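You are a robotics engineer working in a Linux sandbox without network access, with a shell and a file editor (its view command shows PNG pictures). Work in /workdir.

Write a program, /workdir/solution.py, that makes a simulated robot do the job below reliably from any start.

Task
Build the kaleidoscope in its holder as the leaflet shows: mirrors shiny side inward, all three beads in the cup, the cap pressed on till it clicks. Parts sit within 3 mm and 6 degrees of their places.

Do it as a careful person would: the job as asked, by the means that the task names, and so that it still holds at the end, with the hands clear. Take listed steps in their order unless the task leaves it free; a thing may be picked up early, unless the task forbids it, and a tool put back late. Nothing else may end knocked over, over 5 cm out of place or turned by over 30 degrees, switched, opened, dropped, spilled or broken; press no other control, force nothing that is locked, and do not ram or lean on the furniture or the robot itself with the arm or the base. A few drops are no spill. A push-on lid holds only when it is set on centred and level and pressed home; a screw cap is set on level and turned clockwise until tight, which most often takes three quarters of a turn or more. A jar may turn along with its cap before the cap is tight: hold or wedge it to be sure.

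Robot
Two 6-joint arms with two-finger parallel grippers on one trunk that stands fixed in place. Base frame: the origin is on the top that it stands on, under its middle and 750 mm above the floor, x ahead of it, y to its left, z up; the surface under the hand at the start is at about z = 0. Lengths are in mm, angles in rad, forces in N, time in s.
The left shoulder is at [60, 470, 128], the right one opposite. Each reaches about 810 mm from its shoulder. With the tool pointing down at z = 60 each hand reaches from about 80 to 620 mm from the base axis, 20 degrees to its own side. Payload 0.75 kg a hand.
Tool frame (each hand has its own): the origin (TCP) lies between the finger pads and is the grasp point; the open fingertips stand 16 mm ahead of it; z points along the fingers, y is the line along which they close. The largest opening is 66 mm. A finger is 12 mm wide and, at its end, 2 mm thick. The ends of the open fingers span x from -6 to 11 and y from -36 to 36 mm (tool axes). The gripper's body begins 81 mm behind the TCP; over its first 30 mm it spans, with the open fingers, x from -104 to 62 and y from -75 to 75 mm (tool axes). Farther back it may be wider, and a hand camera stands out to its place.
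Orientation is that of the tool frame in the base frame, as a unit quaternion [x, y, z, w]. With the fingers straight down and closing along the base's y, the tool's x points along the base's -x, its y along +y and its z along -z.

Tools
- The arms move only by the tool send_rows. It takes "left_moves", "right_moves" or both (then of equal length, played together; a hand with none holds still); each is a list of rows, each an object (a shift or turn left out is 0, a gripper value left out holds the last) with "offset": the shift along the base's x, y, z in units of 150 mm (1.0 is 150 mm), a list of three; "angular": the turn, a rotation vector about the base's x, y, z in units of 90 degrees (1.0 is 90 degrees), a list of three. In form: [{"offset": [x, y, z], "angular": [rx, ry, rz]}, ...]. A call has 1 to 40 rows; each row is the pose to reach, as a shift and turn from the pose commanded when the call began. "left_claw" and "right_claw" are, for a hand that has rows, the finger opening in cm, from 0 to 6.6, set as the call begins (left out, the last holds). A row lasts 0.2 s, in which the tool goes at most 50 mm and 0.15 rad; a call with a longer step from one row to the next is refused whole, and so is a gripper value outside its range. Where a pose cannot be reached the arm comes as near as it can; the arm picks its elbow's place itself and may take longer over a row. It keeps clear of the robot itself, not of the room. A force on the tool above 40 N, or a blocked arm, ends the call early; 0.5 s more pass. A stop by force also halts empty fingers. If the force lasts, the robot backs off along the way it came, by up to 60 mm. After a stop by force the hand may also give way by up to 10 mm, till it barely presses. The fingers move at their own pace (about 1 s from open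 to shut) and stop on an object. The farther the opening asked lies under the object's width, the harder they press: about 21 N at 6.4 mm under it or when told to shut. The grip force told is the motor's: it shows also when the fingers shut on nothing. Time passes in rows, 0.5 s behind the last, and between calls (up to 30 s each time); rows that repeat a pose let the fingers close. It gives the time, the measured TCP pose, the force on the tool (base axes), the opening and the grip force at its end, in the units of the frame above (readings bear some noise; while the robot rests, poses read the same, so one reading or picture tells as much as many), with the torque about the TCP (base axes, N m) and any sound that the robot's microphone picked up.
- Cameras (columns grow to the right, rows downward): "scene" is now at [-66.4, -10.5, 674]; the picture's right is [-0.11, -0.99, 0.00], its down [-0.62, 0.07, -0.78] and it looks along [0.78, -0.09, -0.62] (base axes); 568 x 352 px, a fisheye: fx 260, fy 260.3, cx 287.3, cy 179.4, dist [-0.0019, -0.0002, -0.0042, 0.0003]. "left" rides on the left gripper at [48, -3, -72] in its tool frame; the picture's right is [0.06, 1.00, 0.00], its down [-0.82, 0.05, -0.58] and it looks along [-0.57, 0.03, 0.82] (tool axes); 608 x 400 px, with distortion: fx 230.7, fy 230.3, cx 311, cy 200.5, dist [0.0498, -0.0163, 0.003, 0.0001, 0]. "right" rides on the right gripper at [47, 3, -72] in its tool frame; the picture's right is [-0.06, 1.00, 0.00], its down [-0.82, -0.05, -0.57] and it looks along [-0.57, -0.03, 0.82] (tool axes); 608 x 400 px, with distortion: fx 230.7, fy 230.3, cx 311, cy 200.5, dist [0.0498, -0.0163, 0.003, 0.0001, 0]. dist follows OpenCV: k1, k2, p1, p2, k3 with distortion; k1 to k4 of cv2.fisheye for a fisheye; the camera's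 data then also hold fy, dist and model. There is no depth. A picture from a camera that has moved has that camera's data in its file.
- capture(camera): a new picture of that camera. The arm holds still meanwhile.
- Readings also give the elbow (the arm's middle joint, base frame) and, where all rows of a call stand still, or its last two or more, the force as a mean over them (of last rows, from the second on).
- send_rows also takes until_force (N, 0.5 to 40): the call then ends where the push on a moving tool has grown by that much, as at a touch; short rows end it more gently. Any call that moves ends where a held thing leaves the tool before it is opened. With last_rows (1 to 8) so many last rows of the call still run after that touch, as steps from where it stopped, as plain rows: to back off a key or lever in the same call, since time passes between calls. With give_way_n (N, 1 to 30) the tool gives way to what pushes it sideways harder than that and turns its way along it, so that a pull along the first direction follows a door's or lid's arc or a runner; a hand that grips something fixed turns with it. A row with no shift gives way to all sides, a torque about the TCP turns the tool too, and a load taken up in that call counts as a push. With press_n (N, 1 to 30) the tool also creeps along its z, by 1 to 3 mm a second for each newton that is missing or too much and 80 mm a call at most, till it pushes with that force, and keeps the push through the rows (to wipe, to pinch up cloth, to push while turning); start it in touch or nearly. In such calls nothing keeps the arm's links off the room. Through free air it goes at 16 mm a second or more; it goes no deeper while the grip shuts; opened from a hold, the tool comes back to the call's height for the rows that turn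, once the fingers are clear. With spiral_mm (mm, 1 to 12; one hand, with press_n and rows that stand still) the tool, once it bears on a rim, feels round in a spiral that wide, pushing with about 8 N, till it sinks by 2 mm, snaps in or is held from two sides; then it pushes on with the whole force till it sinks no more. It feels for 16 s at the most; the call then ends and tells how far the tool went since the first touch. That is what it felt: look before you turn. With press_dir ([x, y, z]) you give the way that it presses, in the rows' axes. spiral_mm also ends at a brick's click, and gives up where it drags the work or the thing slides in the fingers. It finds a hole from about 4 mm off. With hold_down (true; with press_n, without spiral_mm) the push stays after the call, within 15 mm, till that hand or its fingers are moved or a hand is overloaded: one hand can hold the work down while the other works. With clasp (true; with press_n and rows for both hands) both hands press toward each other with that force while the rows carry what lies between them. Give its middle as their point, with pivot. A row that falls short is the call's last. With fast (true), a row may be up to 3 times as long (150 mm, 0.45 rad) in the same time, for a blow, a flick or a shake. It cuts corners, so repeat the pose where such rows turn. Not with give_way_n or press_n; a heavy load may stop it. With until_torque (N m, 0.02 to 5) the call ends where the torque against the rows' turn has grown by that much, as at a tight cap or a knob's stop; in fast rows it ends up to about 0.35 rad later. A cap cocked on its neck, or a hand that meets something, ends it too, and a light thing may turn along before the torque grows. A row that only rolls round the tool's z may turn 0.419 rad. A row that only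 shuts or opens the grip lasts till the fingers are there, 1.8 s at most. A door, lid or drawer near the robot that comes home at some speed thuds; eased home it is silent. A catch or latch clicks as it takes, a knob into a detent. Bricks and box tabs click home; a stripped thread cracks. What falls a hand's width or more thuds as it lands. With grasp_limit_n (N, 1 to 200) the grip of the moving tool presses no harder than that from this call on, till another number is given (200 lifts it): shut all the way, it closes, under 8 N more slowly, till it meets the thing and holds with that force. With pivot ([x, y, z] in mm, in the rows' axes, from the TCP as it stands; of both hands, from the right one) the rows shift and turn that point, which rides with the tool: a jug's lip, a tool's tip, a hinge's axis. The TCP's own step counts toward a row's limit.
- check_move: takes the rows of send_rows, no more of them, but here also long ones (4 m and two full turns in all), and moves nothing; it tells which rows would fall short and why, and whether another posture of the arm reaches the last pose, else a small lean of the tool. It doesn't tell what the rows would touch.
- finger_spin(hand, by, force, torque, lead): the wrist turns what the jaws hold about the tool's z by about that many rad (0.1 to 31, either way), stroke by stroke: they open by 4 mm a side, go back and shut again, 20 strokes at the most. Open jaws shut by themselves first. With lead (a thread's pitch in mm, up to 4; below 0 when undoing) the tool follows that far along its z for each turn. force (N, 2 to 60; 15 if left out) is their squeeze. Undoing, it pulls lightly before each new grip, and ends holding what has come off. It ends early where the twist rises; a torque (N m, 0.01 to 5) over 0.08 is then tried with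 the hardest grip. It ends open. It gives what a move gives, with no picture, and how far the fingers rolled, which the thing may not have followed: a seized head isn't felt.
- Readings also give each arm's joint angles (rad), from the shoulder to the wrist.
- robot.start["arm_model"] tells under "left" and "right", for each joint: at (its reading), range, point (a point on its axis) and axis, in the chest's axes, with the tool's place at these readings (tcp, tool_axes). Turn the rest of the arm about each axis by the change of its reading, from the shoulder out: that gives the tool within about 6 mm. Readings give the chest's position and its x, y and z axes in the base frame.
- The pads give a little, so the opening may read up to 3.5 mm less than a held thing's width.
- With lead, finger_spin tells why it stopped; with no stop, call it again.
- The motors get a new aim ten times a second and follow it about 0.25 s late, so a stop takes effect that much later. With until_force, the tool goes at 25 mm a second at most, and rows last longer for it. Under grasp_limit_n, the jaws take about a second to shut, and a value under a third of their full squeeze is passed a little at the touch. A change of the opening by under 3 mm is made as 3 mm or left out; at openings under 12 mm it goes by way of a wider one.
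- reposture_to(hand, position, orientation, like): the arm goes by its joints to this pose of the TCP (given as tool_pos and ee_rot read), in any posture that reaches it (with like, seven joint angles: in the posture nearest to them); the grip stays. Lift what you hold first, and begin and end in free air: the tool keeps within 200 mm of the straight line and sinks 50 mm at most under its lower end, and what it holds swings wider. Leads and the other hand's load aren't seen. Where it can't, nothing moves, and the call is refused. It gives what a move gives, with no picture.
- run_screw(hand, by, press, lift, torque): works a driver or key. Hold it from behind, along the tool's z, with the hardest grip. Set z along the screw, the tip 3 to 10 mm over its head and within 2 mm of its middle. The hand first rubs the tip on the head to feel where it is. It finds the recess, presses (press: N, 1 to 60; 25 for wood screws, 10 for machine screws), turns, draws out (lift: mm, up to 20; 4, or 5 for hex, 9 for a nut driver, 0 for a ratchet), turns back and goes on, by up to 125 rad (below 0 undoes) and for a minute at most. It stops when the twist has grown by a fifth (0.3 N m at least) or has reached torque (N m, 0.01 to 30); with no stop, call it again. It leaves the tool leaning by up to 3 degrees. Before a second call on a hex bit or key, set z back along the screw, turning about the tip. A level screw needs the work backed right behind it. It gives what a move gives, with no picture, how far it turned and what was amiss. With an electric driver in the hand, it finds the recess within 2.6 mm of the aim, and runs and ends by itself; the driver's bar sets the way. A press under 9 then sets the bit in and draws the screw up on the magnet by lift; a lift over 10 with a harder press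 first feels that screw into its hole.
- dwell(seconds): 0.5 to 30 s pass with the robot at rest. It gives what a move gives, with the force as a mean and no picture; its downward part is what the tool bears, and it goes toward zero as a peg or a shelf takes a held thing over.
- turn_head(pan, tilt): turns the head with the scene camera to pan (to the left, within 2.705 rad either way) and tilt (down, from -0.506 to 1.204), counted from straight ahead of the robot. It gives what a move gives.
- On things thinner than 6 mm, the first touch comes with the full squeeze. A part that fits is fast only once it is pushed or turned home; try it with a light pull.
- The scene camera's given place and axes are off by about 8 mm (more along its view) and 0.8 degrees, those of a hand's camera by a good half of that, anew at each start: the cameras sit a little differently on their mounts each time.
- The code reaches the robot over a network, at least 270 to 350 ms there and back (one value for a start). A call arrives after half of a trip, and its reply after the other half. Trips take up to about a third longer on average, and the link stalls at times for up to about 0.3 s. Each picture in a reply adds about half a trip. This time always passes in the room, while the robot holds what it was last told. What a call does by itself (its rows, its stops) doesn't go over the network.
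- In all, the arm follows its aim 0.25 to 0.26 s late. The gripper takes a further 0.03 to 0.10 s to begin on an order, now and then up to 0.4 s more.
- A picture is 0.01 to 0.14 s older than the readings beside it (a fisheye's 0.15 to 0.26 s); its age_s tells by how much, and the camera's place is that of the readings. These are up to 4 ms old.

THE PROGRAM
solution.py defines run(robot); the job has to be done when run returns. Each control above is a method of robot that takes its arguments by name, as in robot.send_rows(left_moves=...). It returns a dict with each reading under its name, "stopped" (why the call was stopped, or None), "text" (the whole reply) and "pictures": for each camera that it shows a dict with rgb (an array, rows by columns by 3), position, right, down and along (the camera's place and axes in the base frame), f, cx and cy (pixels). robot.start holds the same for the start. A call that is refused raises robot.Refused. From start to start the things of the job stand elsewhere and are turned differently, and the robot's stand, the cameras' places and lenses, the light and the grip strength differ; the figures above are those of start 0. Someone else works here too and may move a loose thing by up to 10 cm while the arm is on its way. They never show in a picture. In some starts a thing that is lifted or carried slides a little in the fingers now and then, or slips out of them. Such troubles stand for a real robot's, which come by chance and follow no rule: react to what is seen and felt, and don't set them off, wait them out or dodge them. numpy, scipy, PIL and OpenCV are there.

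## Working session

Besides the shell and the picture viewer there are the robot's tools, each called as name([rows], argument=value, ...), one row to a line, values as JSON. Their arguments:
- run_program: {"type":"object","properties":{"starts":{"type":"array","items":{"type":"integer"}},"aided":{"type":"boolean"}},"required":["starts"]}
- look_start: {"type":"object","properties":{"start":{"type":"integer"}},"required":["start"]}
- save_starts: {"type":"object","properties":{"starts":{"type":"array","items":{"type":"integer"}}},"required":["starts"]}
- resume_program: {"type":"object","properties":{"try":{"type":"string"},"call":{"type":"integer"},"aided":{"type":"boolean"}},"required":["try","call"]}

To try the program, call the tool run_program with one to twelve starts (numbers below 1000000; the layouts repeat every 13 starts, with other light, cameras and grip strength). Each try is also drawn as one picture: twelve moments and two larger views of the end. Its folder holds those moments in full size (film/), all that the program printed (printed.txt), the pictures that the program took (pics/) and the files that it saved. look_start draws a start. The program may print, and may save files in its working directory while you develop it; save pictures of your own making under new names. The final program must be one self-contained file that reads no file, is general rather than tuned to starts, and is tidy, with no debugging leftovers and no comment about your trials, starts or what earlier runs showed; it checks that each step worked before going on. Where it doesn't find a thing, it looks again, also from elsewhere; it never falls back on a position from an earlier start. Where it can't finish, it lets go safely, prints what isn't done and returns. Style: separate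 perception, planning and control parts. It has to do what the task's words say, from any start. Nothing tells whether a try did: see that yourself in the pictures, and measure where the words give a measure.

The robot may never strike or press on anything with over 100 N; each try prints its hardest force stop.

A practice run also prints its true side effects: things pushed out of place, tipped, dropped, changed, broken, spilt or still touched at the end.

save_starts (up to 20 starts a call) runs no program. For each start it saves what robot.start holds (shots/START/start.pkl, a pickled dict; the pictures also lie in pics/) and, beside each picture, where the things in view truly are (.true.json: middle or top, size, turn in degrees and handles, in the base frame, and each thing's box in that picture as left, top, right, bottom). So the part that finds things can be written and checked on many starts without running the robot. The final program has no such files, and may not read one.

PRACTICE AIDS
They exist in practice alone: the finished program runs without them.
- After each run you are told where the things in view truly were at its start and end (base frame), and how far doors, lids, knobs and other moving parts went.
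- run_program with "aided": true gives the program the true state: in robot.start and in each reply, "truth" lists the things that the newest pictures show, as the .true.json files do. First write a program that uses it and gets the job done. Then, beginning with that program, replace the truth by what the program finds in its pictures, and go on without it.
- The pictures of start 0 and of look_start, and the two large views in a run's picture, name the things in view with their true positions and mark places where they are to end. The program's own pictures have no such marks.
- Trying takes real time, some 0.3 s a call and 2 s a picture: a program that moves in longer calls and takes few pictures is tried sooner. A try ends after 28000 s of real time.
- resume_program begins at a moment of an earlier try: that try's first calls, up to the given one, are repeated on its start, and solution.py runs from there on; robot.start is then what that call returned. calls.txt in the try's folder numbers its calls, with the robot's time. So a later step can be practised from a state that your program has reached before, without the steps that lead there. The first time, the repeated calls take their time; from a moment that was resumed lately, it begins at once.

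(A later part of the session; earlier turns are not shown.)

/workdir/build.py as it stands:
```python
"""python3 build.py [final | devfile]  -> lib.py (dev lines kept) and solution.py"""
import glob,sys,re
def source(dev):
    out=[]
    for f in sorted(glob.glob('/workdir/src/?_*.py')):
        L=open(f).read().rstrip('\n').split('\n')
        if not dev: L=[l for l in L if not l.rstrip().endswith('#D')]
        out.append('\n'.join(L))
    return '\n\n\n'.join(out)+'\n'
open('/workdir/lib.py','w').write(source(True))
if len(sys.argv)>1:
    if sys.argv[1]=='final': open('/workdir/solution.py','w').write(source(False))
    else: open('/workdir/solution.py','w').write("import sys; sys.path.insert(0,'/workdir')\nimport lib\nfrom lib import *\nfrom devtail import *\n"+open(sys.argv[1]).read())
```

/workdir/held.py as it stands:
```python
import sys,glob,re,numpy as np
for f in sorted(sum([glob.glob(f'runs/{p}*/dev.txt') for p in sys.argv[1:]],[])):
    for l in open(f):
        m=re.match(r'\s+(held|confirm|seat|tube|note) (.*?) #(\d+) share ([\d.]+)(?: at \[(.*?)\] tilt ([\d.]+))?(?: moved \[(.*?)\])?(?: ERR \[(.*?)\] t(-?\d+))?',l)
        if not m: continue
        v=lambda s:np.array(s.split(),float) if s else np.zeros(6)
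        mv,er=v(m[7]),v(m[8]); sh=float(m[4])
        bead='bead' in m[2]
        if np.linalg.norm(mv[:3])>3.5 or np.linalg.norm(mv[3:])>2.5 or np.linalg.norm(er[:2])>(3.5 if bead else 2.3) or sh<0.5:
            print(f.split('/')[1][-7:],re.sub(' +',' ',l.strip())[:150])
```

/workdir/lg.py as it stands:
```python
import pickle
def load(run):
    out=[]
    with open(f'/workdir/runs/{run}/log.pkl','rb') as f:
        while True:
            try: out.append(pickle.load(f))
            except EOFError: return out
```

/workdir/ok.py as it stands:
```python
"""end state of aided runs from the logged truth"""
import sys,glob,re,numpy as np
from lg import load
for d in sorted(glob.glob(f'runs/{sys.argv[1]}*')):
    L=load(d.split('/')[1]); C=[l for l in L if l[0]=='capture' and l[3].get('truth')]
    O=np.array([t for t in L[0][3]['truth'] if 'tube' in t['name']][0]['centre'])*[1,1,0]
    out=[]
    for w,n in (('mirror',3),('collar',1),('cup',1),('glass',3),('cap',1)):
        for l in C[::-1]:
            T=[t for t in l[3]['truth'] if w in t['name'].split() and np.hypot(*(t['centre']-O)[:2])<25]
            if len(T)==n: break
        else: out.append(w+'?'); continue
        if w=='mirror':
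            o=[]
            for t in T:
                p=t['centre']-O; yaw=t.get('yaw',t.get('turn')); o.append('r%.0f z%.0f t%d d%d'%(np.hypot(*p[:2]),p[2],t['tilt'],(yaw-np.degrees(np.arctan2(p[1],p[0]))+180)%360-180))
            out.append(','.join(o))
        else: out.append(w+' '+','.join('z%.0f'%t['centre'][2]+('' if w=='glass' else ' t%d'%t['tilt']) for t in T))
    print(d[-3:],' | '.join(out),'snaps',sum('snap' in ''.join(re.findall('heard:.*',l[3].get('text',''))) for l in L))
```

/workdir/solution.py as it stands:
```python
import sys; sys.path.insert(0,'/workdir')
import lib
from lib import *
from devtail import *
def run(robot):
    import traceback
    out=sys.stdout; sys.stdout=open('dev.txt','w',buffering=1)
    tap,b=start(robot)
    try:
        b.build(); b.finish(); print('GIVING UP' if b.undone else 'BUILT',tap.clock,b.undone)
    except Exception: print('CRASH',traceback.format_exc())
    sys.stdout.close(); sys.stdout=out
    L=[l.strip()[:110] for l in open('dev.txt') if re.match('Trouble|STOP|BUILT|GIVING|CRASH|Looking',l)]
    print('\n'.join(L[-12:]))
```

run_program(starts=[2219,45605,136529,909258,174844,594102,683069,214400,257770,396526,240511,886540], aided=true)

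```text
start 2219: the program ran to its end; ended at 828 s after 445 calls; force stops 0; side effects: none; picture: runs/027_start2219/film.png
truly, at the start (base frame, mm): mirror strip middle [459.0, -145.0, 67.0], turned 90.0 degrees; mirror strip middle [459.0, -205.0, 67.0], turned 90.0 degrees; mirror strip middle [459.0, -265.0, 67.0], turned 90.0 degrees; grip collar middle [638.0, -167.0, 20.0], turned -60.0 degrees; bead cup middle [457.0, 382.0, 27.0], turned 97.0 degrees; glass bead middle [594.0, 75.0, 17.0], turned -153.0 degrees; glass bead middle [518.0, 298.0, 17.0], turned 165.0 degrees; glass bead middle [580.0, 359.0, 17.0], turned 82.0 degrees; end cap middle [361.0, 86.0, 30.0], turned 3.0 degrees; kaleidoscope leaflet middle [182.0, -65.0, 133.0], turned 87.0 degrees; kaleidoscope tube middle [470.0, 25.0, 75.0], turned 90.0 degrees; kaleidoscope board middle [530.0, 25.0, 22.0], turned 90.0 degrees
truly, at the end (base frame, mm): grip collar middle [469.0, 25.0, 86.0], turned -60.0 degrees; end cap middle [470.0, 25.0, 152.0], turned 23.0 degrees; kaleidoscope leaflet middle [182.0, -65.0, 133.0], turned 87.0 degrees; kaleidoscope tube middle [470.0, 25.0, 75.0], turned 89.0 degrees
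Trouble: the collar is no longer where it was.
BUILT 827.9 []

start 45605: the program ran to its end; ended at 738 s after 417 calls; force stops 0; side effects: none; picture: runs/027_start45605/film.png
truly, at the start (base frame, mm): mirror strip middle [459.0, -145.0, 67.0], turned 90.0 degrees; mirror strip middle [459.0, -205.0, 67.0], turned 90.0 degrees; mirror strip middle [459.0, -265.0, 67.0], turned 90.0 degrees; grip collar middle [566.0, -37.0, 20.0], turned -175.0 degrees; bead cup middle [389.0, -44.0, 27.0], turned 12.0 degrees; glass bead middle [504.0, 94.0, 17.0], turned -124.0 degrees; glass bead middle [621.0, 53.0, 17.0], turned -167.0 degrees; glass bead middle [617.0, 125.0, 17.0], turned 126.0 degrees; end cap middle [414.0, 299.0, 30.0], turned 10.0 degrees; kaleidoscope leaflet middle [212.0, 71.0, 133.0], turned 87.0 degrees; kaleidoscope tube middle [470.0, 25.0, 75.0], turned 90.0 degrees; kaleidoscope board middle [530.0, 25.0, 22.0], turned 90.0 degrees
truly, at the end (base frame, mm): grip collar middle [469.0, 26.0, 86.0], turned 142.0 degrees; end cap middle [470.0, 25.0, 152.0], turned 1.0 degrees; kaleidoscope leaflet middle [212.0, 71.0, 133.0], turned 87.0 degrees; kaleidoscope tube middle [470.0, 25.0, 75.0], turned 89.0 degrees
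BUILT 738.2 []

start 136529: the program ran to its end; ended at 800 s after 431 calls; force stops 0; side effects: none; picture: runs/027_start136529/film.png
truly, at the start (base frame, mm): mirror strip middle [459.0, -245.0, 67.0], turned 90.0 degrees; mirror strip middle [459.0, -305.0, 67.0], turned 90.0 degrees; mirror strip middle [459.0, -365.0, 67.0], turned 90.0 degrees; grip collar middle [608.0, -199.0, 20.0], turned -168.0 degrees; bead cup middle [497.0, 65.0, 27.0], turned -98.0 degrees; glass bead middle [645.0, -80.0, 17.0], turned -118.0 degrees; glass bead middle [514.0, -171.0, 17.0], turned 133.0 degrees; end cap middle [376.0, -77.0, 30.0], turned 149.0 degrees; kaleidoscope tube middle [470.0, -75.0, 75.0], turned 90.0 degrees; kaleidoscope leaflet middle [176.0, 26.0, 133.0], turned 94.0 degrees; kaleidoscope board middle [530.0, -75.0, 22.0], turned 90.0 degrees
truly, at the end (base frame, mm): mirror strip middle [464.0, -86.0, 73.0], turned 151.0 degrees; grip collar middle [469.0, -75.0, 86.0], turned 152.0 degrees; bead cup middle [470.0, -75.0, 152.0], turned -164.0 degrees; glass bead middle [479.0, -74.0, 151.0], turned 166.0 degrees; glass bead middle [459.0, -67.0, 151.0], turned 62.0 degrees; glass bead middle [461.0, -85.0, 151.0], turned 85.0 degrees; end cap middle [470.0, -75.0, 152.0], turned 90.0 degrees; kaleidoscope tube middle [470.0, -75.0, 75.0], turned 91.0 degrees; kaleidoscope board middle [530.0, -75.0, 22.0], turned 90.0 degrees
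BUILT 799.9 []

start 909258: the program ran to its end; ended at 825 s after 438 calls; force stops 0; side effects: none; picture: runs/027_start909258/film.png
truly, at the start (base frame, mm): mirror strip middle [459.0, -145.0, 67.0], turned 90.0 degrees; mirror strip middle [459.0, -205.0, 67.0], turned 90.0 degrees; mirror strip middle [459.0, -265.0, 67.0], turned 90.0 degrees; grip collar middle [585.0, 96.0, 20.0], turned -2.0 degrees; bead cup middle [394.0, 80.0, 27.0], turned -144.0 degrees; glass bead middle [641.0, 168.0, 17.0], turned -44.0 degrees; glass bead middle [552.0, 166.0, 17.0], turned -54.0 degrees; end cap middle [462.0, 319.0, 30.0], turned 175.0 degrees; kaleidoscope leaflet middle [182.0, 93.0, 133.0], turned 86.0 degrees; kaleidoscope tube middle [470.0, 25.0, 75.0], turned 90.0 degrees; kaleidoscope board middle [530.0, 25.0, 22.0], turned 90.0 degrees
truly, at the end (base frame, mm): grip collar middle [470.0, 26.0, 86.0], turned -52.0 degrees; end cap middle [470.0, 25.0, 152.0], turned 160.0 degrees; kaleidoscope leaflet middle [182.0, 93.0, 133.0], turned 86.0 degrees; kaleidoscope tube middle [470.0, 25.0, 75.0], turned 91.0 degrees
BUILT 824.6 []

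start 174844: the program ran to its end; ended at 829 s after 446 calls; force stops 0; side effects: none; picture: runs/027_start174844/film.png
truly, at the start (base frame, mm): mirror strip middle [459.0, -245.0, 67.0], turned 90.0 degrees; mirror strip middle [459.0, -305.0, 67.0], turned 90.0 degrees; mirror strip middle [459.0, -365.0, 67.0], turned 90.0 degrees; grip collar middle [518.0, -333.0, 20.0], turned 88.0 degrees; bead cup middle [427.0, 54.0, 27.0], turned 21.0 degrees; glass bead middle [648.0, -137.0, 17.0], turned -89.0 degrees; glass bead middle [608.0, 240.0, 17.0], turned -106.0 degrees; glass bead middle [503.0, 109.0, 17.0], turned 48.0 degrees; end cap middle [472.0, 233.0, 30.0], turned 10.0 degrees; kaleidoscope leaflet middle [171.0, -96.0, 133.0], turned 88.0 degrees; kaleidoscope tube middle [470.0, -75.0, 75.0], turned 90.0 degrees; kaleidoscope board middle [530.0, -75.0, 22.0], turned 90.0 degrees
truly, at the end (base frame, mm): grip collar middle [469.0, -76.0, 86.0], turned 115.0 degrees; end cap middle [469.0, -76.0, 152.0], turned 10.0 degrees; kaleidoscope tube middle [469.0, -76.0, 75.0], turned 90.0 degrees; kaleidoscope leaflet middle [171.0, -96.0, 133.0], turned 88.0 degrees; kaleidoscope board middle [530.0, -75.0, 22.0], turned 90.0 degrees
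Trouble: the collar is no longer where it was.
BUILT 828.4 []

start 594102: the program ran to its end; ended at 767 s after 432 calls; force stops 0; side effects: none; picture: runs/027_start594102/film.png
truly, at the start (base frame, mm): mirror strip middle [409.0, -195.0, 67.0], turned 90.0 degrees; mirror strip middle [409.0, -255.0, 67.0], turned 90.0 degrees; mirror strip middle [409.0, -315.0, 67.0], turned 90.0 degrees; grip collar middle [522.0, -276.0, 20.0], turned 9.0 degrees; bead cup middle [329.0, -186.0, 27.0], turned -46.0 degrees; glass bead middle [484.0, 106.0, 17.0], turned -154.0 degrees; glass bead middle [519.0, 105.0, 17.0], turned -75.0 degrees; glass bead middle [525.0, -41.0, 17.0], turned -39.0 degrees; end cap middle [319.0, 311.0, 30.0], turned -131.0 degrees; kaleidoscope leaflet middle [167.0, -44.0, 133.0], turned 93.0 degrees; kaleidoscope tube middle [420.0, -25.0, 75.0], turned 90.0 degrees; kaleidoscope board middle [480.0, -25.0, 22.0], turned 90.0 degrees
truly, at the end (base frame, mm): grip collar middle [420.0, -25.0, 86.0], turned 14.0 degrees; end cap middle [420.0, -26.0, 152.0], turned 135.0 degrees; kaleidoscope tube middle [420.0, -26.0, 75.0], turned 90.0 degrees
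Trouble: the cap did not go on freely.
BUILT 766.7 []

start 683069: the program ran to its end; ended at 794 s after 430 calls; force stops 0; side effects: none; picture: runs/027_start683069/film.png
truly, at the start (base frame, mm): mirror strip middle [459.0, -145.0, 67.0], turned 90.0 degrees; mirror strip middle [459.0, -205.0, 67.0], turned 90.0 degrees; mirror strip middle [459.0, -265.0, 67.0], turned 90.0 degrees; grip collar middle [610.0, -1.0, 20.0], turned 25.0 degrees; bead cup middle [340.0, 266.0, 22.0], turned 92.0 degrees; glass bead middle [535.0, -72.0, 17.0], turned 16.0 degrees; glass bead middle [615.0, 69.0, 17.0], turned 72.0 degrees; glass bead middle [516.0, 241.0, 17.0], turned 148.0 degrees; end cap middle [392.0, 103.0, 30.0], turned 103.0 degrees; kaleidoscope leaflet middle [184.0, -32.0, 133.0], turned 91.0 degrees; kaleidoscope tube middle [470.0, 25.0, 75.0], turned 90.0 degrees; kaleidoscope board middle [530.0, 25.0, 22.0], turned 90.0 degrees
truly, at the end (base frame, mm): grip collar middle [470.0, 25.0, 86.0], turned 8.0 degrees; end cap middle [470.0, 25.0, 152.0], turned 73.0 degrees; kaleidoscope tube middle [470.0, 25.0, 75.0], turned 90.0 degrees
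BUILT 793.6 []

start 214400: the program ran to its end; ended at 762 s after 426 calls; force stops 0; side effects: none; picture: runs/027_start214400/film.png
truly, at the start (base frame, mm): mirror strip middle [459.0, -145.0, 67.0], turned 90.0 degrees; mirror strip middle [459.0, -205.0, 67.0], turned 90.0 degrees; mirror strip middle [459.0, -265.0, 67.0], turned 90.0 degrees; grip collar middle [634.0, 73.0, 20.0], turned 118.0 degrees; bead cup middle [340.0, 175.0, 22.0], turned 169.0 degrees; glass bead middle [561.0, 52.0, 17.0], turned 66.0 degrees; glass bead middle [601.0, 183.0, 17.0], turned -150.0 degrees; end cap middle [458.0, 257.0, 30.0], turned -133.0 degrees; kaleidoscope leaflet middle [188.0, -27.0, 133.0], turned 88.0 degrees; kaleidoscope tube middle [470.0, 25.0, 75.0], turned 90.0 degrees; kaleidoscope board middle [530.0, 25.0, 22.0], turned 90.0 degrees
truly, at the end (base frame, mm): grip collar middle [471.0, 26.0, 86.0], turned 54.0 degrees; end cap middle [470.0, 26.0, 152.0], turned -153.0 degrees; kaleidoscope tube middle [470.0, 26.0, 75.0], turned 89.0 degrees
BUILT 761.9 []

start 257770: the program ran to its end; ended at 808 s after 426 calls; force stops 0; side effects: none; picture: runs/027_start257770/film.png
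truly, at the start (base frame, mm): mirror strip middle [459.0, -145.0, 67.0], turned 90.0 degrees; mirror strip middle [459.0, -205.0, 67.0], turned 90.0 degrees; mirror strip middle [459.0, -265.0, 67.0], turned 90.0 degrees; grip collar middle [506.0, -216.0, 20.0], turned -2.0 degrees; bead cup middle [388.0, 133.0, 27.0], turned -146.0 degrees; glass bead middle [540.0, -12.0, 17.0], turned -177.0 degrees; glass bead middle [544.0, 81.0, 17.0], turned -120.0 degrees; glass bead middle [555.0, -44.0, 17.0], turned -93.0 degrees; end cap middle [363.0, 6.0, 30.0], turned 156.0 degrees; kaleidoscope leaflet middle [170.0, 44.0, 133.0], turned 90.0 degrees; kaleidoscope tube middle [470.0, 25.0, 75.0], turned 90.0 degrees; kaleidoscope board middle [530.0, 25.0, 22.0], turned 90.0 degrees
truly, at the end (base frame, mm): grip collar middle [470.0, 25.0, 86.0], turned 28.0 degrees; end cap middle [470.0, 25.0, 152.0], turned 142.0 degrees; kaleidoscope tube middle [470.0, 25.0, 75.0], turned 90.0 degrees
BUILT 807.4 []

start 396526: the program ran to its end; ended at 756 s after 417 calls; force stops 0; side effects: none; picture: runs/027_start396526/film.png
truly, at the start (base frame, mm): mirror strip middle [459.0, -145.0, 67.0], turned 90.0 degrees; mirror strip middle [459.0, -205.0, 67.0], turned 90.0 degrees; mirror strip middle [459.0, -265.0, 67.0], turned 90.0 degrees; grip collar middle [520.0, -96.0, 20.0], turned -171.0 degrees; bead cup middle [380.0, 118.0, 27.0], turned 119.0 degrees; glass bead middle [610.0, 32.0, 17.0], turned 141.0 degrees; glass bead middle [506.0, 178.0, 17.0], turned 41.0 degrees; glass bead middle [600.0, 71.0, 17.0], turned 56.0 degrees; end cap middle [487.0, 328.0, 30.0], turned 35.0 degrees; kaleidoscope leaflet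 middle [211.0, -97.0, 133.0], turned 84.0 degrees; kaleidoscope tube middle [470.0, 25.0, 75.0], turned 90.0 degrees; kaleidoscope board middle [530.0, 25.0, 22.0], turned 90.0 degrees
truly, at the end (base frame, mm): grip collar middle [469.0, 25.0, 86.0], turned -176.0 degrees; end cap middle [470.0, 25.0, 152.0], turned -30.0 degrees; kaleidoscope leaflet middle [211.0, -97.0, 133.0], turned 84.0 degrees; kaleidoscope tube middle [470.0, 25.0, 75.0], turned 91.0 degrees
BUILT 756.1 []

start 240511: the program ran to its end; ended at 819 s after 441 calls; force stops 0; side effects: none; picture: runs/027_start240511/film.png
truly, at the start (base frame, mm): mirror strip middle [459.0, -195.0, 67.0], turned 90.0 degrees; mirror strip middle [459.0, -255.0, 67.0], turned 90.0 degrees; mirror strip middle [459.0, -315.0, 67.0], turned 90.0 degrees; grip collar middle [529.0, -130.0, 20.0], turned -171.0 degrees; bead cup middle [392.0, -38.0, 27.0], turned -141.0 degrees; glass bead middle [601.0, 297.0, 17.0], turned -39.0 degrees; glass bead middle [501.0, 132.0, 17.0], turned 13.0 degrees; glass bead middle [584.0, -24.0, 17.0], turned 150.0 degrees; end cap middle [343.0, 213.0, 26.0], turned -107.0 degrees; kaleidoscope leaflet middle [175.0, -18.0, 133.0], turned 86.0 degrees; kaleidoscope tube middle [470.0, -25.0, 75.0], turned 90.0 degrees; kaleidoscope board middle [530.0, -25.0, 22.0], turned 90.0 degrees
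truly, at the end (base frame, mm): grip collar middle [469.0, -25.0, 86.0], turned 150.0 degrees; end cap middle [470.0, -25.0, 152.0], turned -71.0 degrees; kaleidoscope tube middle [470.0, -25.0, 75.0], turned 90.0 degrees
BUILT 819.3 []

start 886540: the program ran to its end; ended at 832 s after 449 calls; force stops 0; side effects: none; picture: runs/027_start886540/film.png
truly, at the start (base frame, mm): mirror strip middle [459.0, -145.0, 67.0], turned 90.0 degrees; mirror strip middle [459.0, -205.0, 67.0], turned 90.0 degrees; mirror strip middle [459.0, -265.0, 67.0], turned 90.0 degrees; grip collar middle [624.0, 32.0, 20.0], turned -22.0 degrees; bead cup middle [448.0, 318.0, 27.0], turned -156.0 degrees; glass bead middle [575.0, -121.0, 17.0], turned -78.0 degrees; glass bead middle [561.0, 329.0, 17.0], turned -90.0 degrees; glass bead middle [568.0, 132.0, 17.0], turned -6.0 degrees; end cap middle [363.0, 61.0, 30.0], turned 172.0 degrees; kaleidoscope leaflet middle [178.0, -29.0, 133.0], turned 84.0 degrees; kaleidoscope tube middle [470.0, 25.0, 75.0], turned 90.0 degrees; kaleidoscope board middle [530.0, 25.0, 22.0], turned 90.0 degrees
truly, at the end (base frame, mm): grip collar middle [470.0, 25.0, 85.0], turned -29.0 degrees; end cap middle [469.0, 25.0, 153.0], turned -179.0 degrees; kaleidoscope tube middle [470.0, 25.0, 75.0], turned 91.0 degrees
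Trouble: the collar is no longer where it was.
BUILT 832.2 []
```

```bash
cd /workdir; python3 ok.py 027; awk '/mount cap/{f=1} f' runs/027_start594102/dev.txt | cut -c1-170 | head -40; python3 held.py 027 | grep -v "bead\|held cup\|note" | head -30
```

```text
529 r11 z73 t0 d-93,r13 z73 t0 d-90,r11 z73 t0 d-89 | collar z86 t1 | cup z152 t0 | glass z151,z151,z151 | cap z152 t0 snaps 1
844 r13 z73 t0 d-91,r11 z73 t0 d-84,r11 z73 t0 d-93 | collar z86 t1 | cup z152 t0 | glass z151,z151,z151 | cap z152 t0 snaps 1
400 r12 z73 t0 d-85,r12 z73 t0 d-90,r13 z73 t0 d-95 | collar z86 t1 | cup z152 t0 | glass z151,z151,z150 | cap z152 t0 snaps 1
219 r13 z73 t0 d-89,r11 z73 t0 d-87,r12 z73 t0 d-95 | collar z86 t1 | cup z152 t0 | glass z151,z151,z151 | cap z152 t0 snaps 1
511 r12 z73 t0 d-90,r13 z73 t0 d-91,r11 z73 t0 d-90 | collar z86 t0 | cup z152 t0 | glass z150,z151,z151 | cap z152 t0 snaps 1
770 r12 z73 t0 d-84,r12 z73 t0 d-89,r12 z73 t0 d-89 | collar z86 t0 | cup z152 t0 | glass z151,z150,z151 | cap z152 t0 snaps 1
526 r12 z73 t0 d-89,r13 z73 t0 d-91,r12 z73 t0 d-89 | collar z86 t1 | cup z152 t0 | glass z151,z151,z151 | cap z152 t0 snaps 1
605 r12 z73 t0 d-86,r13 z73 t0 d-89,r11 z73 t0 d-91 | collar z86 t0 | cup z152 t0 | glass z151,z150,z151 | cap z152 t0 snaps 1
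102 r13 z73 t0 d-87,r12 z73 t0 d-90,r11 z73 t0 d-86 | collar z86 t0 | cup z152 t0 | glass z151,z150,z151 | cap z152 t0 snaps 1
069 r12 z73 t0 d-94,r12 z73 t0 d-88,r12 z73 t0 d-90 | collar z86 t0 | cup z152 t0 | glass z151,z151,z150 | cap z152 t0 snaps 1
540 r12 z73 t0 d-93,r12 z73 t0 d-88,r12 z73 t0 d-89 | collar z85 t0 | cup z152 t0 | glass z150,z151,z151 | cap z153 t0 snaps 1
258 r13 z73 t0 d-87,r11 z73 t0 d-93,r12 z73 t0 d-94 | collar z86 t1 | cup z152 t0 | glass z150,z150,z151 | cap z152 t0 snaps 1
[354 627s] mount cap
[354 627s] take cap left score 6.4 az 9 lean 32
   confirm cap #359 share 1.00 at [-101.3  336.2   30.6] tilt 0.5 ERR [-0.3  0.2  0.6] t0
    settle 0 [ 0.7  0.1  1.3 -0.1 -0.2  0.2]
   confirm cap #363 share 0.98 at [-100.8  336.2   30.2] tilt 0.7 ERR [0.2 0.2 0.2] t0
    settle 0 [ 0.  -0.1  0.6  0.  -0.   0. ]
    width 55.0
   held cap #373 share 0.97 at [-100.2  337.    70.9] tilt 1.9 moved [ 0.6  0.5 -0.3  0.6 -1.1 -0. ] ERR [ 0.8  0.  -0.1] t1
[373 659s] hover cap score 3.4
    settle 0 [-0.3 -1.2 -1.3  0.   0.2  0.1]
   held cap #375 share 0.91 at [  0.6   2.2 204.7] tilt 0.2 moved [-0.8 -0.6 -0.2 -0.1  0.2 -0. ] ERR [-0.4  0.2 -0.3] t1
[375 665s] watch cap
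   held cap #379 share 0.51 at [  1.8   1.9 206. ] tilt 0.8 moved [ 0.4  1.2  1.3  0.3  0.5 -0. ] ERR [0.8 0.9 1. ] t1
   tube tube #379 share 0.48 at [ 1.1  0.1 74.8] tilt 0.2 moved [ 0.   0.1  0.  -0.1  0.  -0. ] ERR [ 1.1  0.1 -0.2] t0
    settle 4 [-0.3 -0.2 -0.8  0.1  0.   0.2]
[383 681s] down cap
    down inf [  0.1   0.9 -35.6   0.5   0.4  -0.1] [0.9 1.7 5.9]
Trouble: the cap did not go on freely.
[392 693s] mount cap
[392 693s] hover cap score 3.4
    settle 0 [ 0.4  1.1 -0.5  0.1  0.1  0.2]
   held cap #395 share 0.94 at [ -0.9   0.7 202.5] tilt 0.9 moved [-0.5 -1.  -1.6 -0.3 -0.6 -0. ] ERR [-0.9 -0.3 -0.5] t1
[395 700s] watch cap
   held cap #399 share 0.58 at [  1.4   1.4 203.4] tilt 1.4 moved [-0.9  2.2  0.9  1.1  1.9  0. ] ERR [1.4 0.4 1.4] t1
   tube tube #399 share 0.55 at [ 1.2 -0.3 74.8] tilt 0.1 moved [ 0.  -0.1 -0.   0.3  0.  -0. ] ERR [ 1.2 -0.3 -0.2] t0
    settle 1 [ 0.4  0.6 -0.7  0.   0.2  0.3]
[400 709s] down cap
    down 0.7 [-1.6 -0.1 -0.7  0.2  0.2 -0.4] [ 11.6 -12.9   5. ]
[412 726s] inspect
   seat cap #415 share 1.00 at [  0.    0.1 153.3] tilt 0.8 moved [-1.1  0.4  1.  -0.7 -0.4  0. ] ERR [0.  0.1 0.3] t0
[415 733s] press
    settle 0 [ 0.6  0.5 -0.1  0.   0.1 -0.1]
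    settle 0 [ 0.3  0.3  0.7 -0.1  0.1  0. ]
    press 4 0.5 [-7.6 -9.1  2.2] 0
    press 7 0.5 [ 0.1  0.8 10. ] 0
    press 10 1.1 [ 0.1  0.5 12.2] 0
    press 13 1.4 [ 1.2  0.7 14.2] 1
[429 760s] inspect
   seat cap #431 share 0.94 at [ -0.2  -0.6 152.4] tilt 0.8 moved [-1.4 -0.3  0.1  0.4 -0.6 -0. ] ERR [-0.2  0.4  0.4] t0
BUILT 766.7 []
t174844 confirm collar #186 share 0.02 at [ 44.5 -259.3 19.4] tilt 0.2 ERR [23.5 73.7 -0.6] t0
art2219 held third mirror #162 share 0.70 at [ 14.3 0.7 214.4] tilt 1.5 moved [-1.4 -3. 2.6 -0.1 0.2 -0. ] ERR [ 2.3 -0.3 0.4] t2
art2219 confirm collar #190 share 0.00 at [ 168. -192.4 18.8] tilt 0.4 ERR [ 32. -74.4 -1.2] t0
art2219 held cap #411 share 0.41 at [ 2.2 -0.7 204.4] tilt 0.4 moved [ 1.5 -1.1 1.2 0.3 -0.2 -0. ] ERR [1.2 0.3 0.4] t1
t257770 confirm third mirror #141 share 0.45 at [ -12.4 -291. 66.9] tilt 0.9 ERR [-1.4 -1. -0.1] t1
t257770 tube tube #395 share 0.44 at [ 0.4 1. 74.6] tilt 0.3 moved [-0.2 0.2 -0. -0.3 -0.1 -0. ] ERR [ 0.4 1. -0.4] t0
t396526 held collar #196 share 0.70 at [ 51.4 -120. 60.3] tilt 2.8 moved [ 1.1 1. 0.2 -2.6 -0.6 0. ] ERR [ 0.4 0. -0.7] t0
rt45605 confirm third mirror #130 share 0.98 at [ -12.8 -291.8 67. ] tilt 0.4 ERR [-1.8 -1.8 0. ] t1
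rt45605 confirm third mirror #133 share 0.94 at [ -13. -291.7 67. ] tilt 0.4 ERR [-2. -1.7 -0. ] t1
rt45605 held third mirror #143 share 0.95 at [ -13.2 -292. 106.2] tilt 0.5 moved [-0.4 0. 0.1 -0. -0.1 -0. ] ERR [-1.2 -2. 0.2] t1
rt45605 held cap #382 share 0.38 at [ -1.7 0.5 201.8] tilt 0.8 moved [ 1.4 -0.5 0.7 0.7 0.1 0. ] ERR [1.3 0.5 0.8] t1
rt45605 tube tube #382 share 0.43 at [-0.1 0.7 74.8] tilt 0.4 moved [ 0.4 -0.1 0. -0.2 0.4 -0. ] ERR [-0.1 0.7 -0.2] t0
t594102 held third mirror #58 share 0.90 at [ -5.6 10.3 208.8] tilt 0.5 moved [-1.4 -1.2 -3.4 0.7 0.1 0. ] ERR [-0.6 0.3 1.8] t1
t594102 tube tube #379 share 0.48 at [ 1.1 0.1 74.8] tilt 0.2 moved [ 0. 0.1 0. -0.1 0. -0. ] ERR [ 1.1 0.1 -0.2] t0
t683069 held first mirror #101 share 0.88 at [-10.7 6.4 207.6] tilt 8.0 moved [-0.3 0.9 -6.4 1.7 0.2 0. ] ERR [0.3 0.4 1.6] t8
t683069 held cap #389 share 0.61 at [-77. 76.9 70. ] tilt 3.2 moved [ 2. -0.3 0.3 -1.2 -2.4 0. ] ERR [ 0. -0.1 0. ] t0
t886540 confirm collar #191 share 0.03 at [153.1 7.3 19.2] tilt 0.3 ERR [-9.9 54.3 -0.8] t0
t909258 tube tube #399 share 0.35 at [ 0.8 -3.1 74.1] tilt 1.4 moved [ 1.2 -0.7 -0.5 1.3 -0.4 0. ] ERR [ 0.8 -3.1 -0.9] t0
t909258 held cap #403 share 0.48 at [ 0.2 -1.3 205.5] tilt 0.7 moved [-0. 0.3 -0. 0.8 0.6 -0. ] ERR [ 0.2 -0.3 0.5] t1
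```

```bash
cd /workdir && python3 build.py final && python3 -m py_compile solution.py && grep -n "DEBUG\|HOOK\|#D\|open(\|import \|truth" solution.py; grep -n "^\s*#\|  # " solution.py | grep -v "====" | cut -c1-130; grep -n "print(" solution.py; cp solution.py old/solution_028.py; cp -r src old/src_028
```

```text
7:import itertools
8:import re
9:from collections import Counter, namedtuple
11:import cv2
12:import numpy as np
13:from scipy.spatial.distance import cdist
14:from scipy.spatial.transform import Rotation
17:# The kit
36:SEAT = {'collar': 85.5, 'cup': 152.0, 'cap': 152.5}  # heights of the middles on the tube
55:# Geometry and kinematics
280:# Perception: pictures and edges
282:# Colours are logarithms of red, green and blue relative to the grey board. An edge test
283:# rates, from 0 to 1, the pair of colours found inside and outside of a model's edge.
536:# Perception: where the cameras and the arms truly are
706:# Perception: the board, the leaflet and the parts
765:# What sets a part off from its surroundings: a colour feature, its least value and its step.
773:# The share of a part's outline that must fit for it to count as found.
998:# Planning: free space and routes
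1000:# An arm is a set of balls, each with the gap that it needs. A clearance is the smallest
1001:# ratio of true gap to needed gap: 1 is comfortable, 0 is a touch.
1006:# Each row: x (for a section, its half width), y (on a finger, from the pad), z, radius, needed gap.
1165:# Planning: grasps, placements and viewpoints
1174:# Where the fingers' lowest corner takes a part: so far past its axis and above its underside.
1177:# Height of a part's middle where the hand lets it go.
1436:# Control
1672:# Looking around
1679:    # For the left arm: a place on the board, distance, heading, dip and rolls of the hand.
1847:# The job
1715:                print(f'Looking again: {trouble}.')
1878:                print(f'Trouble: {trouble}.')
2095:                print(f'Trouble: {trouble}.')
2103:        print(f'Not done: {", ".join(builder.undone)}.')
2105:        print('The kaleidoscope is built and its cap has clicked.')
```

run_program(starts=[822325,247973,329812,800637,171136,59651,341073,618474,112385,791955,311216,207858], aided=false)

```text
start 822325: the program ran to its end; ended at 820 s after 428 calls; force stops 0; side effects: none; picture: runs/028_start822325/film.png
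truly, at the start (base frame, mm): mirror strip middle [459.0, -145.0, 67.0], turned 90.0 degrees; mirror strip middle [459.0, -205.0, 67.0], turned 90.0 degrees; mirror strip middle [459.0, -265.0, 67.0], turned 90.0 degrees; grip collar middle [610.0, -1.0, 20.0], turned 25.0 degrees; bead cup middle [340.0, 266.0, 22.0], turned 92.0 degrees; glass bead middle [535.0, -72.0, 17.0], turned 16.0 degrees; glass bead middle [615.0, 69.0, 17.0], turned 72.0 degrees; glass bead middle [516.0, 241.0, 17.0], turned 148.0 degrees; end cap middle [392.0, 103.0, 30.0], turned 103.0 degrees; kaleidoscope leaflet middle [185.0, -32.0, 133.0], turned 91.0 degrees; kaleidoscope tube middle [470.0, 25.0, 75.0], turned 90.0 degrees; kaleidoscope board middle [530.0, 25.0, 22.0], turned 90.0 degrees
truly, at the end (base frame, mm): grip collar middle [469.0, 26.0, 86.0], turned 6.0 degrees; end cap middle [470.0, 25.0, 152.0], turned 61.0 degrees; kaleidoscope tube middle [470.0, 25.0, 75.0], turned 89.0 degrees
The kaleidoscope is built and its cap has clicked.

start 247973: the program ran to its end; ended at 787 s after 424 calls; force stops 0; side effects: none; picture: runs/028_start247973/film.png
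truly, at the start (base frame, mm): mirror strip middle [459.0, -195.0, 67.0], turned 90.0 degrees; mirror strip middle [459.0, -255.0, 67.0], turned 90.0 degrees; mirror strip middle [459.0, -315.0, 67.0], turned 90.0 degrees; grip collar middle [529.0, -130.0, 20.0], turned -171.0 degrees; bead cup middle [392.0, -38.0, 27.0], turned -141.0 degrees; glass bead middle [601.0, 297.0, 17.0], turned -39.0 degrees; glass bead middle [501.0, 132.0, 17.0], turned 13.0 degrees; glass bead middle [584.0, -24.0, 17.0], turned 150.0 degrees; end cap middle [343.0, 213.0, 26.0], turned -107.0 degrees; kaleidoscope leaflet middle [175.0, -18.0, 133.0], turned 86.0 degrees; kaleidoscope tube middle [470.0, -25.0, 75.0], turned 90.0 degrees; kaleidoscope board middle [530.0, -25.0, 22.0], turned 90.0 degrees
truly, at the end (base frame, mm): grip collar middle [469.0, -25.0, 86.0], turned 148.0 degrees; end cap middle [470.0, -26.0, 152.0], turned -68.0 degrees; kaleidoscope tube middle [470.0, -26.0, 75.0], turned 90.0 degrees
The kaleidoscope is built and its cap has clicked.

start 329812: the program ran to its end; ended at 813 s after 421 calls; force stops 0; side effects: none; picture: runs/028_start329812/film.png
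truly, at the start (base frame, mm): mirror strip middle [409.0, -195.0, 67.0], turned 90.0 degrees; mirror strip middle [409.0, -255.0, 67.0], turned 90.0 degrees; mirror strip middle [409.0, -315.0, 67.0], turned 90.0 degrees; grip collar middle [522.0, -276.0, 20.0], turned 9.0 degrees; bead cup middle [329.0, -186.0, 27.0], turned -46.0 degrees; glass bead middle [484.0, 106.0, 17.0], turned -154.0 degrees; glass bead middle [519.0, 105.0, 17.0], turned -75.0 degrees; glass bead middle [525.0, -41.0, 17.0], turned -39.0 degrees; end cap middle [319.0, 311.0, 30.0], turned -131.0 degrees; kaleidoscope leaflet middle [167.0, -44.0, 133.0], turned 93.0 degrees; kaleidoscope tube middle [420.0, -25.0, 75.0], turned 90.0 degrees; kaleidoscope board middle [480.0, -25.0, 22.0], turned 90.0 degrees
truly, at the end (base frame, mm): grip collar middle [420.0, -26.0, 86.0], turned -11.0 degrees; end cap middle [420.0, -26.0, 152.0], turned 140.0 degrees; kaleidoscope tube middle [420.0, -26.0, 75.0], turned 89.0 degrees
The kaleidoscope is built and its cap has clicked.

start 800637: the program ran to its end; ended at 870 s after 463 calls; force stops 0; side effects: none; picture: runs/028_start800637/film.png
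truly, at the start (base frame, mm): mirror strip middle [459.0, -145.0, 67.0], turned 90.0 degrees; mirror strip middle [459.0, -205.0, 67.0], turned 90.0 degrees; mirror strip middle [459.0, -265.0, 67.0], turned 90.0 degrees; grip collar middle [506.0, -216.0, 20.0], turned -2.0 degrees; bead cup middle [388.0, 133.0, 27.0], turned -146.0 degrees; glass bead middle [540.0, -12.0, 17.0], turned -177.0 degrees; glass bead middle [544.0, 81.0, 17.0], turned -120.0 degrees; glass bead middle [555.0, -44.0, 17.0], turned -93.0 degrees; end cap middle [363.0, 6.0, 30.0], turned 156.0 degrees; kaleidoscope leaflet middle [170.0, 44.0, 133.0], turned 90.0 degrees; kaleidoscope tube middle [470.0, 25.0, 75.0], turned 90.0 degrees; kaleidoscope board middle [530.0, 25.0, 22.0], turned 90.0 degrees
truly, at the end (base frame, mm): grip collar middle [470.0, 26.0, 86.0], turned 23.0 degrees; end cap middle [470.0, 25.0, 153.0], turned 140.0 degrees; kaleidoscope tube middle [470.0, 25.0, 75.0], turned 90.0 degrees
Trouble: the third mirror did not go on freely.
The kaleidoscope is built and its cap has clicked.

start 171136: the program ran to its end; ended at 777 s after 423 calls; force stops 0; side effects: none; picture: runs/028_start171136/film.png
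truly, at the start (base frame, mm): mirror strip middle [459.0, -145.0, 67.0], turned 90.0 degrees; mirror strip middle [459.0, -205.0, 67.0], turned 90.0 degrees; mirror strip middle [459.0, -265.0, 67.0], turned 90.0 degrees; grip collar middle [634.0, 73.0, 20.0], turned 118.0 degrees; bead cup middle [340.0, 175.0, 22.0], turned 169.0 degrees; glass bead middle [561.0, 52.0, 17.0], turned 66.0 degrees; glass bead middle [601.0, 183.0, 17.0], turned -150.0 degrees; end cap middle [458.0, 257.0, 30.0], turned -133.0 degrees; kaleidoscope leaflet middle [188.0, -27.0, 133.0], turned 88.0 degrees; kaleidoscope tube middle [470.0, 25.0, 75.0], turned 90.0 degrees; kaleidoscope board middle [530.0, 25.0, 22.0], turned 90.0 degrees
truly, at the end (base frame, mm): grip collar middle [471.0, 26.0, 86.0], turned 54.0 degrees; end cap middle [470.0, 25.0, 152.0], turned 152.0 degrees; kaleidoscope tube middle [470.0, 25.0, 75.0], turned 90.0 degrees
The kaleidoscope is built and its cap has clicked.

start 59651: the program ran to its end; ended at 792 s after 413 calls; force stops 0; side effects: none; picture: runs/028_start59651/film.png
truly, at the start (base frame, mm): mirror strip middle [459.0, -245.0, 67.0], turned 90.0 degrees; mirror strip middle [459.0, -305.0, 67.0], turned 90.0 degrees; mirror strip middle [459.0, -365.0, 67.0], turned 90.0 degrees; grip collar middle [518.0, -333.0, 20.0], turned 88.0 degrees; bead cup middle [427.0, 54.0, 27.0], turned 21.0 degrees; glass bead middle [648.0, -137.0, 17.0], turned -89.0 degrees; glass bead middle [608.0, 240.0, 17.0], turned -106.0 degrees; glass bead middle [503.0, 109.0, 17.0], turned 48.0 degrees; end cap middle [472.0, 233.0, 30.0], turned 10.0 degrees; kaleidoscope leaflet middle [171.0, -96.0, 133.0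], turned 88.0 degrees; kaleidoscope tube middle [470.0, -75.0, 75.0], turned 90.0 degrees; kaleidoscope board middle [530.0, -75.0, 22.0], turned 90.0 degrees
truly, at the end (base frame, mm): grip collar middle [469.0, -76.0, 86.0], turned 62.0 degrees; end cap middle [470.0, -76.0, 152.0], turned 16.0 degrees; kaleidoscope tube middle [470.0, -76.0, 75.0], turned 90.0 degrees; kaleidoscope leaflet middle [171.0, -96.0, 133.0], turned 88.0 degrees; kaleidoscope board middle [530.0, -75.0, 22.0], turned 90.0 degrees
The kaleidoscope is built and its cap has clicked.

start 341073: the program ran to its end; ended at 817 s after 435 calls; force stops 0; side effects: none; picture: runs/028_start341073/film.png
truly, at the start (base frame, mm): mirror strip middle [459.0, -145.0, 67.0], turned 90.0 degrees; mirror strip middle [459.0, -205.0, 67.0], turned 90.0 degrees; mirror strip middle [459.0, -265.0, 67.0], turned 90.0 degrees; grip collar middle [624.0, 32.0, 20.0], turned -22.0 degrees; bead cup middle [448.0, 318.0, 27.0], turned -156.0 degrees; glass bead middle [575.0, -121.0, 17.0], turned -78.0 degrees; glass bead middle [561.0, 329.0, 17.0], turned -90.0 degrees; glass bead middle [568.0, 132.0, 17.0], turned -6.0 degrees; end cap middle [363.0, 61.0, 30.0], turned 172.0 degrees; kaleidoscope leaflet middle [178.0, -29.0, 133.0], turned 84.0 degrees; kaleidoscope tube middle [470.0, 25.0, 75.0], turned 90.0 degrees; kaleidoscope board middle [530.0, 25.0, 22.0], turned 90.0 degrees
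truly, at the end (base frame, mm): grip collar middle [471.0, 26.0, 86.0], turned -85.0 degrees; end cap middle [470.0, 25.0, 152.0], turned -179.0 degrees; kaleidoscope tube middle [470.0, 25.0, 75.0], turned 89.0 degrees
The kaleidoscope is built and its cap has clicked.

start 618474: the program ran to its end; ended at 830 s after 462 calls; force stops 0; side effects: none; picture: runs/028_start618474/film.png
truly, at the start (base frame, mm): mirror strip middle [459.0, -145.0, 67.0], turned 90.0 degrees; mirror strip middle [459.0, -205.0, 67.0], turned 90.0 degrees; mirror strip middle [459.0, -265.0, 67.0], turned 90.0 degrees; grip collar middle [585.0, 96.0, 20.0], turned -2.0 degrees; bead cup middle [394.0, 80.0, 27.0], turned -144.0 degrees; glass bead middle [641.0, 168.0, 17.0], turned -44.0 degrees; glass bead middle [552.0, 166.0, 17.0], turned -54.0 degrees; glass bead middle [597.0, 368.0, 17.0], turned 27.0 degrees; end cap middle [462.0, 319.0, 30.0], turned 175.0 degrees; kaleidoscope leaflet middle [182.0, 93.0, 133.0], turned 86.0 degrees; kaleidoscope tube middle [470.0, 25.0, 75.0], turned 90.0 degrees; kaleidoscope board middle [530.0, 25.0, 22.0], turned 90.0 degrees
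truly, at the end (base frame, mm): grip collar middle [469.0, 25.0, 86.0], turned -60.0 degrees; end cap middle [470.0, 25.0, 152.0], turned 85.0 degrees; kaleidoscope leaflet middle [182.0, 93.0, 133.0], turned 86.0 degrees; kaleidoscope tube middle [470.0, 25.0, 75.0], turned 89.0 degrees
Trouble: the yellow bead is no longer where it was.
The kaleidoscope is built and its cap has clicked.

start 112385: the program ran to its end; ended at 926 s after 453 calls; force stops 0; side effects: none; picture: runs/028_start112385/film.png
truly, at the start (base frame, mm): mirror strip middle [459.0, -145.0, 67.0], turned 90.0 degrees; mirror strip middle [459.0, -205.0, 67.0], turned 90.0 degrees; mirror strip middle [459.0, -265.0, 67.0], turned 90.0 degrees; grip collar middle [520.0, -96.0, 20.0], turned -171.0 degrees; bead cup middle [380.0, 118.0, 27.0], turned 119.0 degrees; glass bead middle [610.0, 32.0, 17.0], turned 141.0 degrees; glass bead middle [506.0, 178.0, 17.0], turned 41.0 degrees; glass bead middle [600.0, 71.0, 17.0], turned 56.0 degrees; end cap middle [487.0, 328.0, 30.0], turned 35.0 degrees; kaleidoscope leaflet middle [211.0, -97.0, 133.0], turned 84.0 degrees; kaleidoscope tube middle [470.0, 25.0, 75.0], turned 90.0 degrees; kaleidoscope board middle [530.0, 25.0, 22.0], turned 90.0 degrees
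truly, at the end (base frame, mm): grip collar middle [470.0, 24.0, 86.0], turned -165.0 degrees; end cap middle [470.0, 25.0, 152.0], turned -12.0 degrees; kaleidoscope leaflet middle [211.0, -97.0, 133.0], turned 84.0 degrees; kaleidoscope tube middle [470.0, 25.0, 75.0], turned 90.0 degrees
Trouble: the left camera does not make out the board.
Trouble: the cap is no longer where it was.
The kaleidoscope is built and its cap has clicked.

start 791955: the program ran to its end; ended at 820 s after 449 calls; force stops 0; side effects: none; picture: runs/028_start791955/film.png
truly, at the start (base frame, mm): mirror strip middle [459.0, -145.0, 67.0], turned 90.0 degrees; mirror strip middle [459.0, -205.0, 67.0], turned 90.0 degrees; mirror strip middle [459.0, -265.0, 67.0], turned 90.0 degrees; grip collar middle [594.0, 19.0, 20.0], turned -130.0 degrees; bead cup middle [399.0, -27.0, 27.0], turned -100.0 degrees; glass bead middle [583.0, 321.0, 17.0], turned 52.0 degrees; glass bead middle [582.0, 253.0, 17.0], turned -170.0 degrees; glass bead middle [543.0, 138.0, 17.0], turned -149.0 degrees; end cap middle [465.0, 219.0, 30.0], turned -64.0 degrees; kaleidoscope leaflet middle [213.0, 25.0, 133.0], turned 87.0 degrees; kaleidoscope tube middle [470.0, 25.0, 75.0], turned 90.0 degrees; kaleidoscope board middle [530.0, 25.0, 22.0], turned 90.0 degrees
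truly, at the end (base frame, mm): grip collar middle [470.0, 25.0, 86.0], turned -169.0 degrees; end cap middle [470.0, 25.0, 152.0], turned -119.0 degrees; kaleidoscope tube middle [470.0, 25.0, 75.0], turned 90.0 degrees
The kaleidoscope is built and its cap has clicked.

start 311216: the program ran to its end; ended at 835 s after 453 calls; force stops 0; side effects: none; picture: runs/028_start311216/film.png
truly, at the start (base frame, mm): mirror strip middle [459.0, -145.0, 67.0], turned 90.0 degrees; mirror strip middle [459.0, -205.0, 67.0], turned 90.0 degrees; mirror strip middle [459.0, -265.0, 67.0], turned 90.0 degrees; grip collar middle [638.0, -167.0, 20.0], turned -60.0 degrees; bead cup middle [457.0, 382.0, 27.0], turned 97.0 degrees; glass bead middle [594.0, 75.0, 17.0], turned -153.0 degrees; glass bead middle [518.0, 298.0, 17.0], turned 165.0 degrees; glass bead middle [580.0, 359.0, 17.0], turned 82.0 degrees; end cap middle [361.0, 86.0, 30.0], turned 3.0 degrees; kaleidoscope leaflet middle [182.0, -65.0, 133.0], turned 87.0 degrees; kaleidoscope tube middle [470.0, 25.0, 75.0], turned 90.0 degrees; kaleidoscope board middle [530.0, 25.0, 22.0], turned 90.0 degrees
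truly, at the end (base frame, mm): grip collar middle [470.0, 25.0, 86.0], turned -50.0 degrees; end cap middle [470.0, 25.0, 152.0], turned 23.0 degrees; kaleidoscope leaflet middle [182.0, -65.0, 133.0], turned 87.0 degrees; kaleidoscope tube middle [470.0, 25.0, 75.0], turned 90.0 degrees
Trouble: the yellow bead is no longer where it was.
The kaleidoscope is built and its cap has clicked.

start 207858: the program ran to its end; ended at 780 s after 431 calls; force stops 0; side effects: none; picture: runs/028_start207858/film.png
truly, at the start (base frame, mm): mirror strip middle [459.0, -145.0, 67.0], turned 90.0 degrees; mirror strip middle [459.0, -205.0, 67.0], turned 90.0 degrees; mirror strip middle [459.0, -265.0, 67.0], turned 90.0 degrees; grip collar middle [566.0, -37.0, 20.0], turned -175.0 degrees; bead cup middle [389.0, -44.0, 27.0], turned 12.0 degrees; glass bead middle [504.0, 94.0, 17.0], turned -124.0 degrees; glass bead middle [621.0, 53.0, 17.0], turned -167.0 degrees; glass bead middle [617.0, 125.0, 17.0], turned 126.0 degrees; end cap middle [414.0, 299.0, 30.0], turned 10.0 degrees; kaleidoscope leaflet middle [212.0, 70.0, 133.0], turned 87.0 degrees; kaleidoscope tube middle [470.0, 25.0, 75.0], turned 90.0 degrees; kaleidoscope board middle [530.0, 25.0, 22.0], turned 90.0 degrees
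truly, at the end (base frame, mm): grip collar middle [470.0, 26.0, 86.0], turned 142.0 degrees; end cap middle [470.0, 25.0, 152.0], turned -70.0 degrees; kaleidoscope leaflet middle [212.0, 70.0, 133.0], turned 87.0 degrees; kaleidoscope tube middle [470.0, 25.0, 75.0], turned 90.0 degrees
The kaleidoscope is built and its cap has clicked.
```

```bash
cd /workdir; ls runs/028_start112385/ runs/028_start112385/pics | head -50 | tr '\n' ' '; echo; head -c 900 runs/028_start112385/calls.txt; cat mont.py; cat runs/028_start112385/pics/$(ls runs/028_start112385/pics | grep json | sed -n 5p)
```

```text
runs/028_start112385/: calls.txt film film.png pics printed.txt solution.py  runs/028_start112385/pics: 000_left.json 000_left.png 000_right.json 000_right.png 000_scene.json 000_scene.png 007_scene.json 007_scene.png 008_left.json 008_left.png 010_left.json 010_left.png 013_left.json 013_left.png 016_left.json 016_left.png 021_left.json 021_left.png 025_left.json 025_left.png 027_left.json 027_left.png 036_scene.json 036_scene.png 037_left.json 037_left.png 039_left.json 039_left.png 042_left.json 042_left.png 046_left.json 046_left.png 050_left.json 050_left.png 054_left.json 054_left.png 056_left.json 056_left.png 059_right.json 059_right.png 061_right.json 
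1 2.9 s send_rows
2 4.0 s reposture_to
3 7.4 s send_rows
4 8.5 s reposture_to
5 10.1 s turn_head
6 10.4 s capture
7 11.9 s capture
8 14.8 s send_rows
9 15.2 s capture
10 18.4 s send_rows
11 18.7 s capture
12 25.4 s send_rows
13 25.8 s capture
14 47.4 s send_rows
15 52.6 s send_rows
16 53.0 s capture
17 59.6 s send_rows
18 61.2 s send_rows
19 61.6 s capture
20 64.5 s send_rows
21 64.8 s capture
22 97.9 s send_rows
23 99.0 s reposture_to
24 100.8 s send_rows
25 101.9 s reposture_to
26 103.2 s turn_head
27 103.5 s capture
28 104.9 s capture
29 107.6 s send_rows
30 107.9 s capture
31 111.1 s send_rows
32 111.5 s capture
33 118.1 s send_rows
34 119.5 s send_rows
35 119.8 s capture
36 143.3 s send_rows
37 148.5 s send_rows
38 148.8 s capture
39 155.4 s send_rows
40 157.0 s send_rows
41 157.3 s capture
42 160.2 s send_rows
43 160.6 s capture
44 190.2 s send_rows
45 190.6 s capture
46 193.7 s seimport cv2,numpy as np,glob,sys
def mont(ims,cols,out):
    h=max(i.shape[0] for i in ims); w=max(i.shape[1] for i in ims)
    ims=[cv2.copyMakeBorder(i,0,h-i.shape[0],0,w-i.shape[1],cv2.BORDER_CONSTANT) for i in ims]
    while len(ims)%cols: ims.append(ims[0]*0)
    cv2.imwrite(out,np.vstack([np.hstack(ims[i:i+cols]) for i in range(0,len(ims),cols)]))
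if __name__=='__main__':
    fs=[f for f in sorted(glob.glob(sys.argv[1]+'/pics/*.png')) if '/000_' not in f]
    a=int(sys.argv[2]) if len(sys.argv)>2 else 0; b=int(sys.argv[3]) if len(sys.argv)>3 else a+12
    ims=[]
    for f in fs[a:b]:
        im=cv2.imread(f); cv2.putText(im,f.split('/')[-1],(5,15),0,0.5,(0,255,255),1); ims.append(im)
    print(len(fs)); mont(ims,3,'/workdir/v/a.png')
{"position": [332.9, 398.0, 359.3], "right": [0.1898, 0.9818, -0.0086], "down": [0.6955, -0.1283, 0.707], "along": [0.693, -0.1403, -0.7072], "f": 230.7, "cx": 311.0, "cy": 200.5, "fy": 230.3, "dist": [0.0498, -0.0163, 0.003, 0.0001, 0], "model": "radial", "age_s": 0.016}
```

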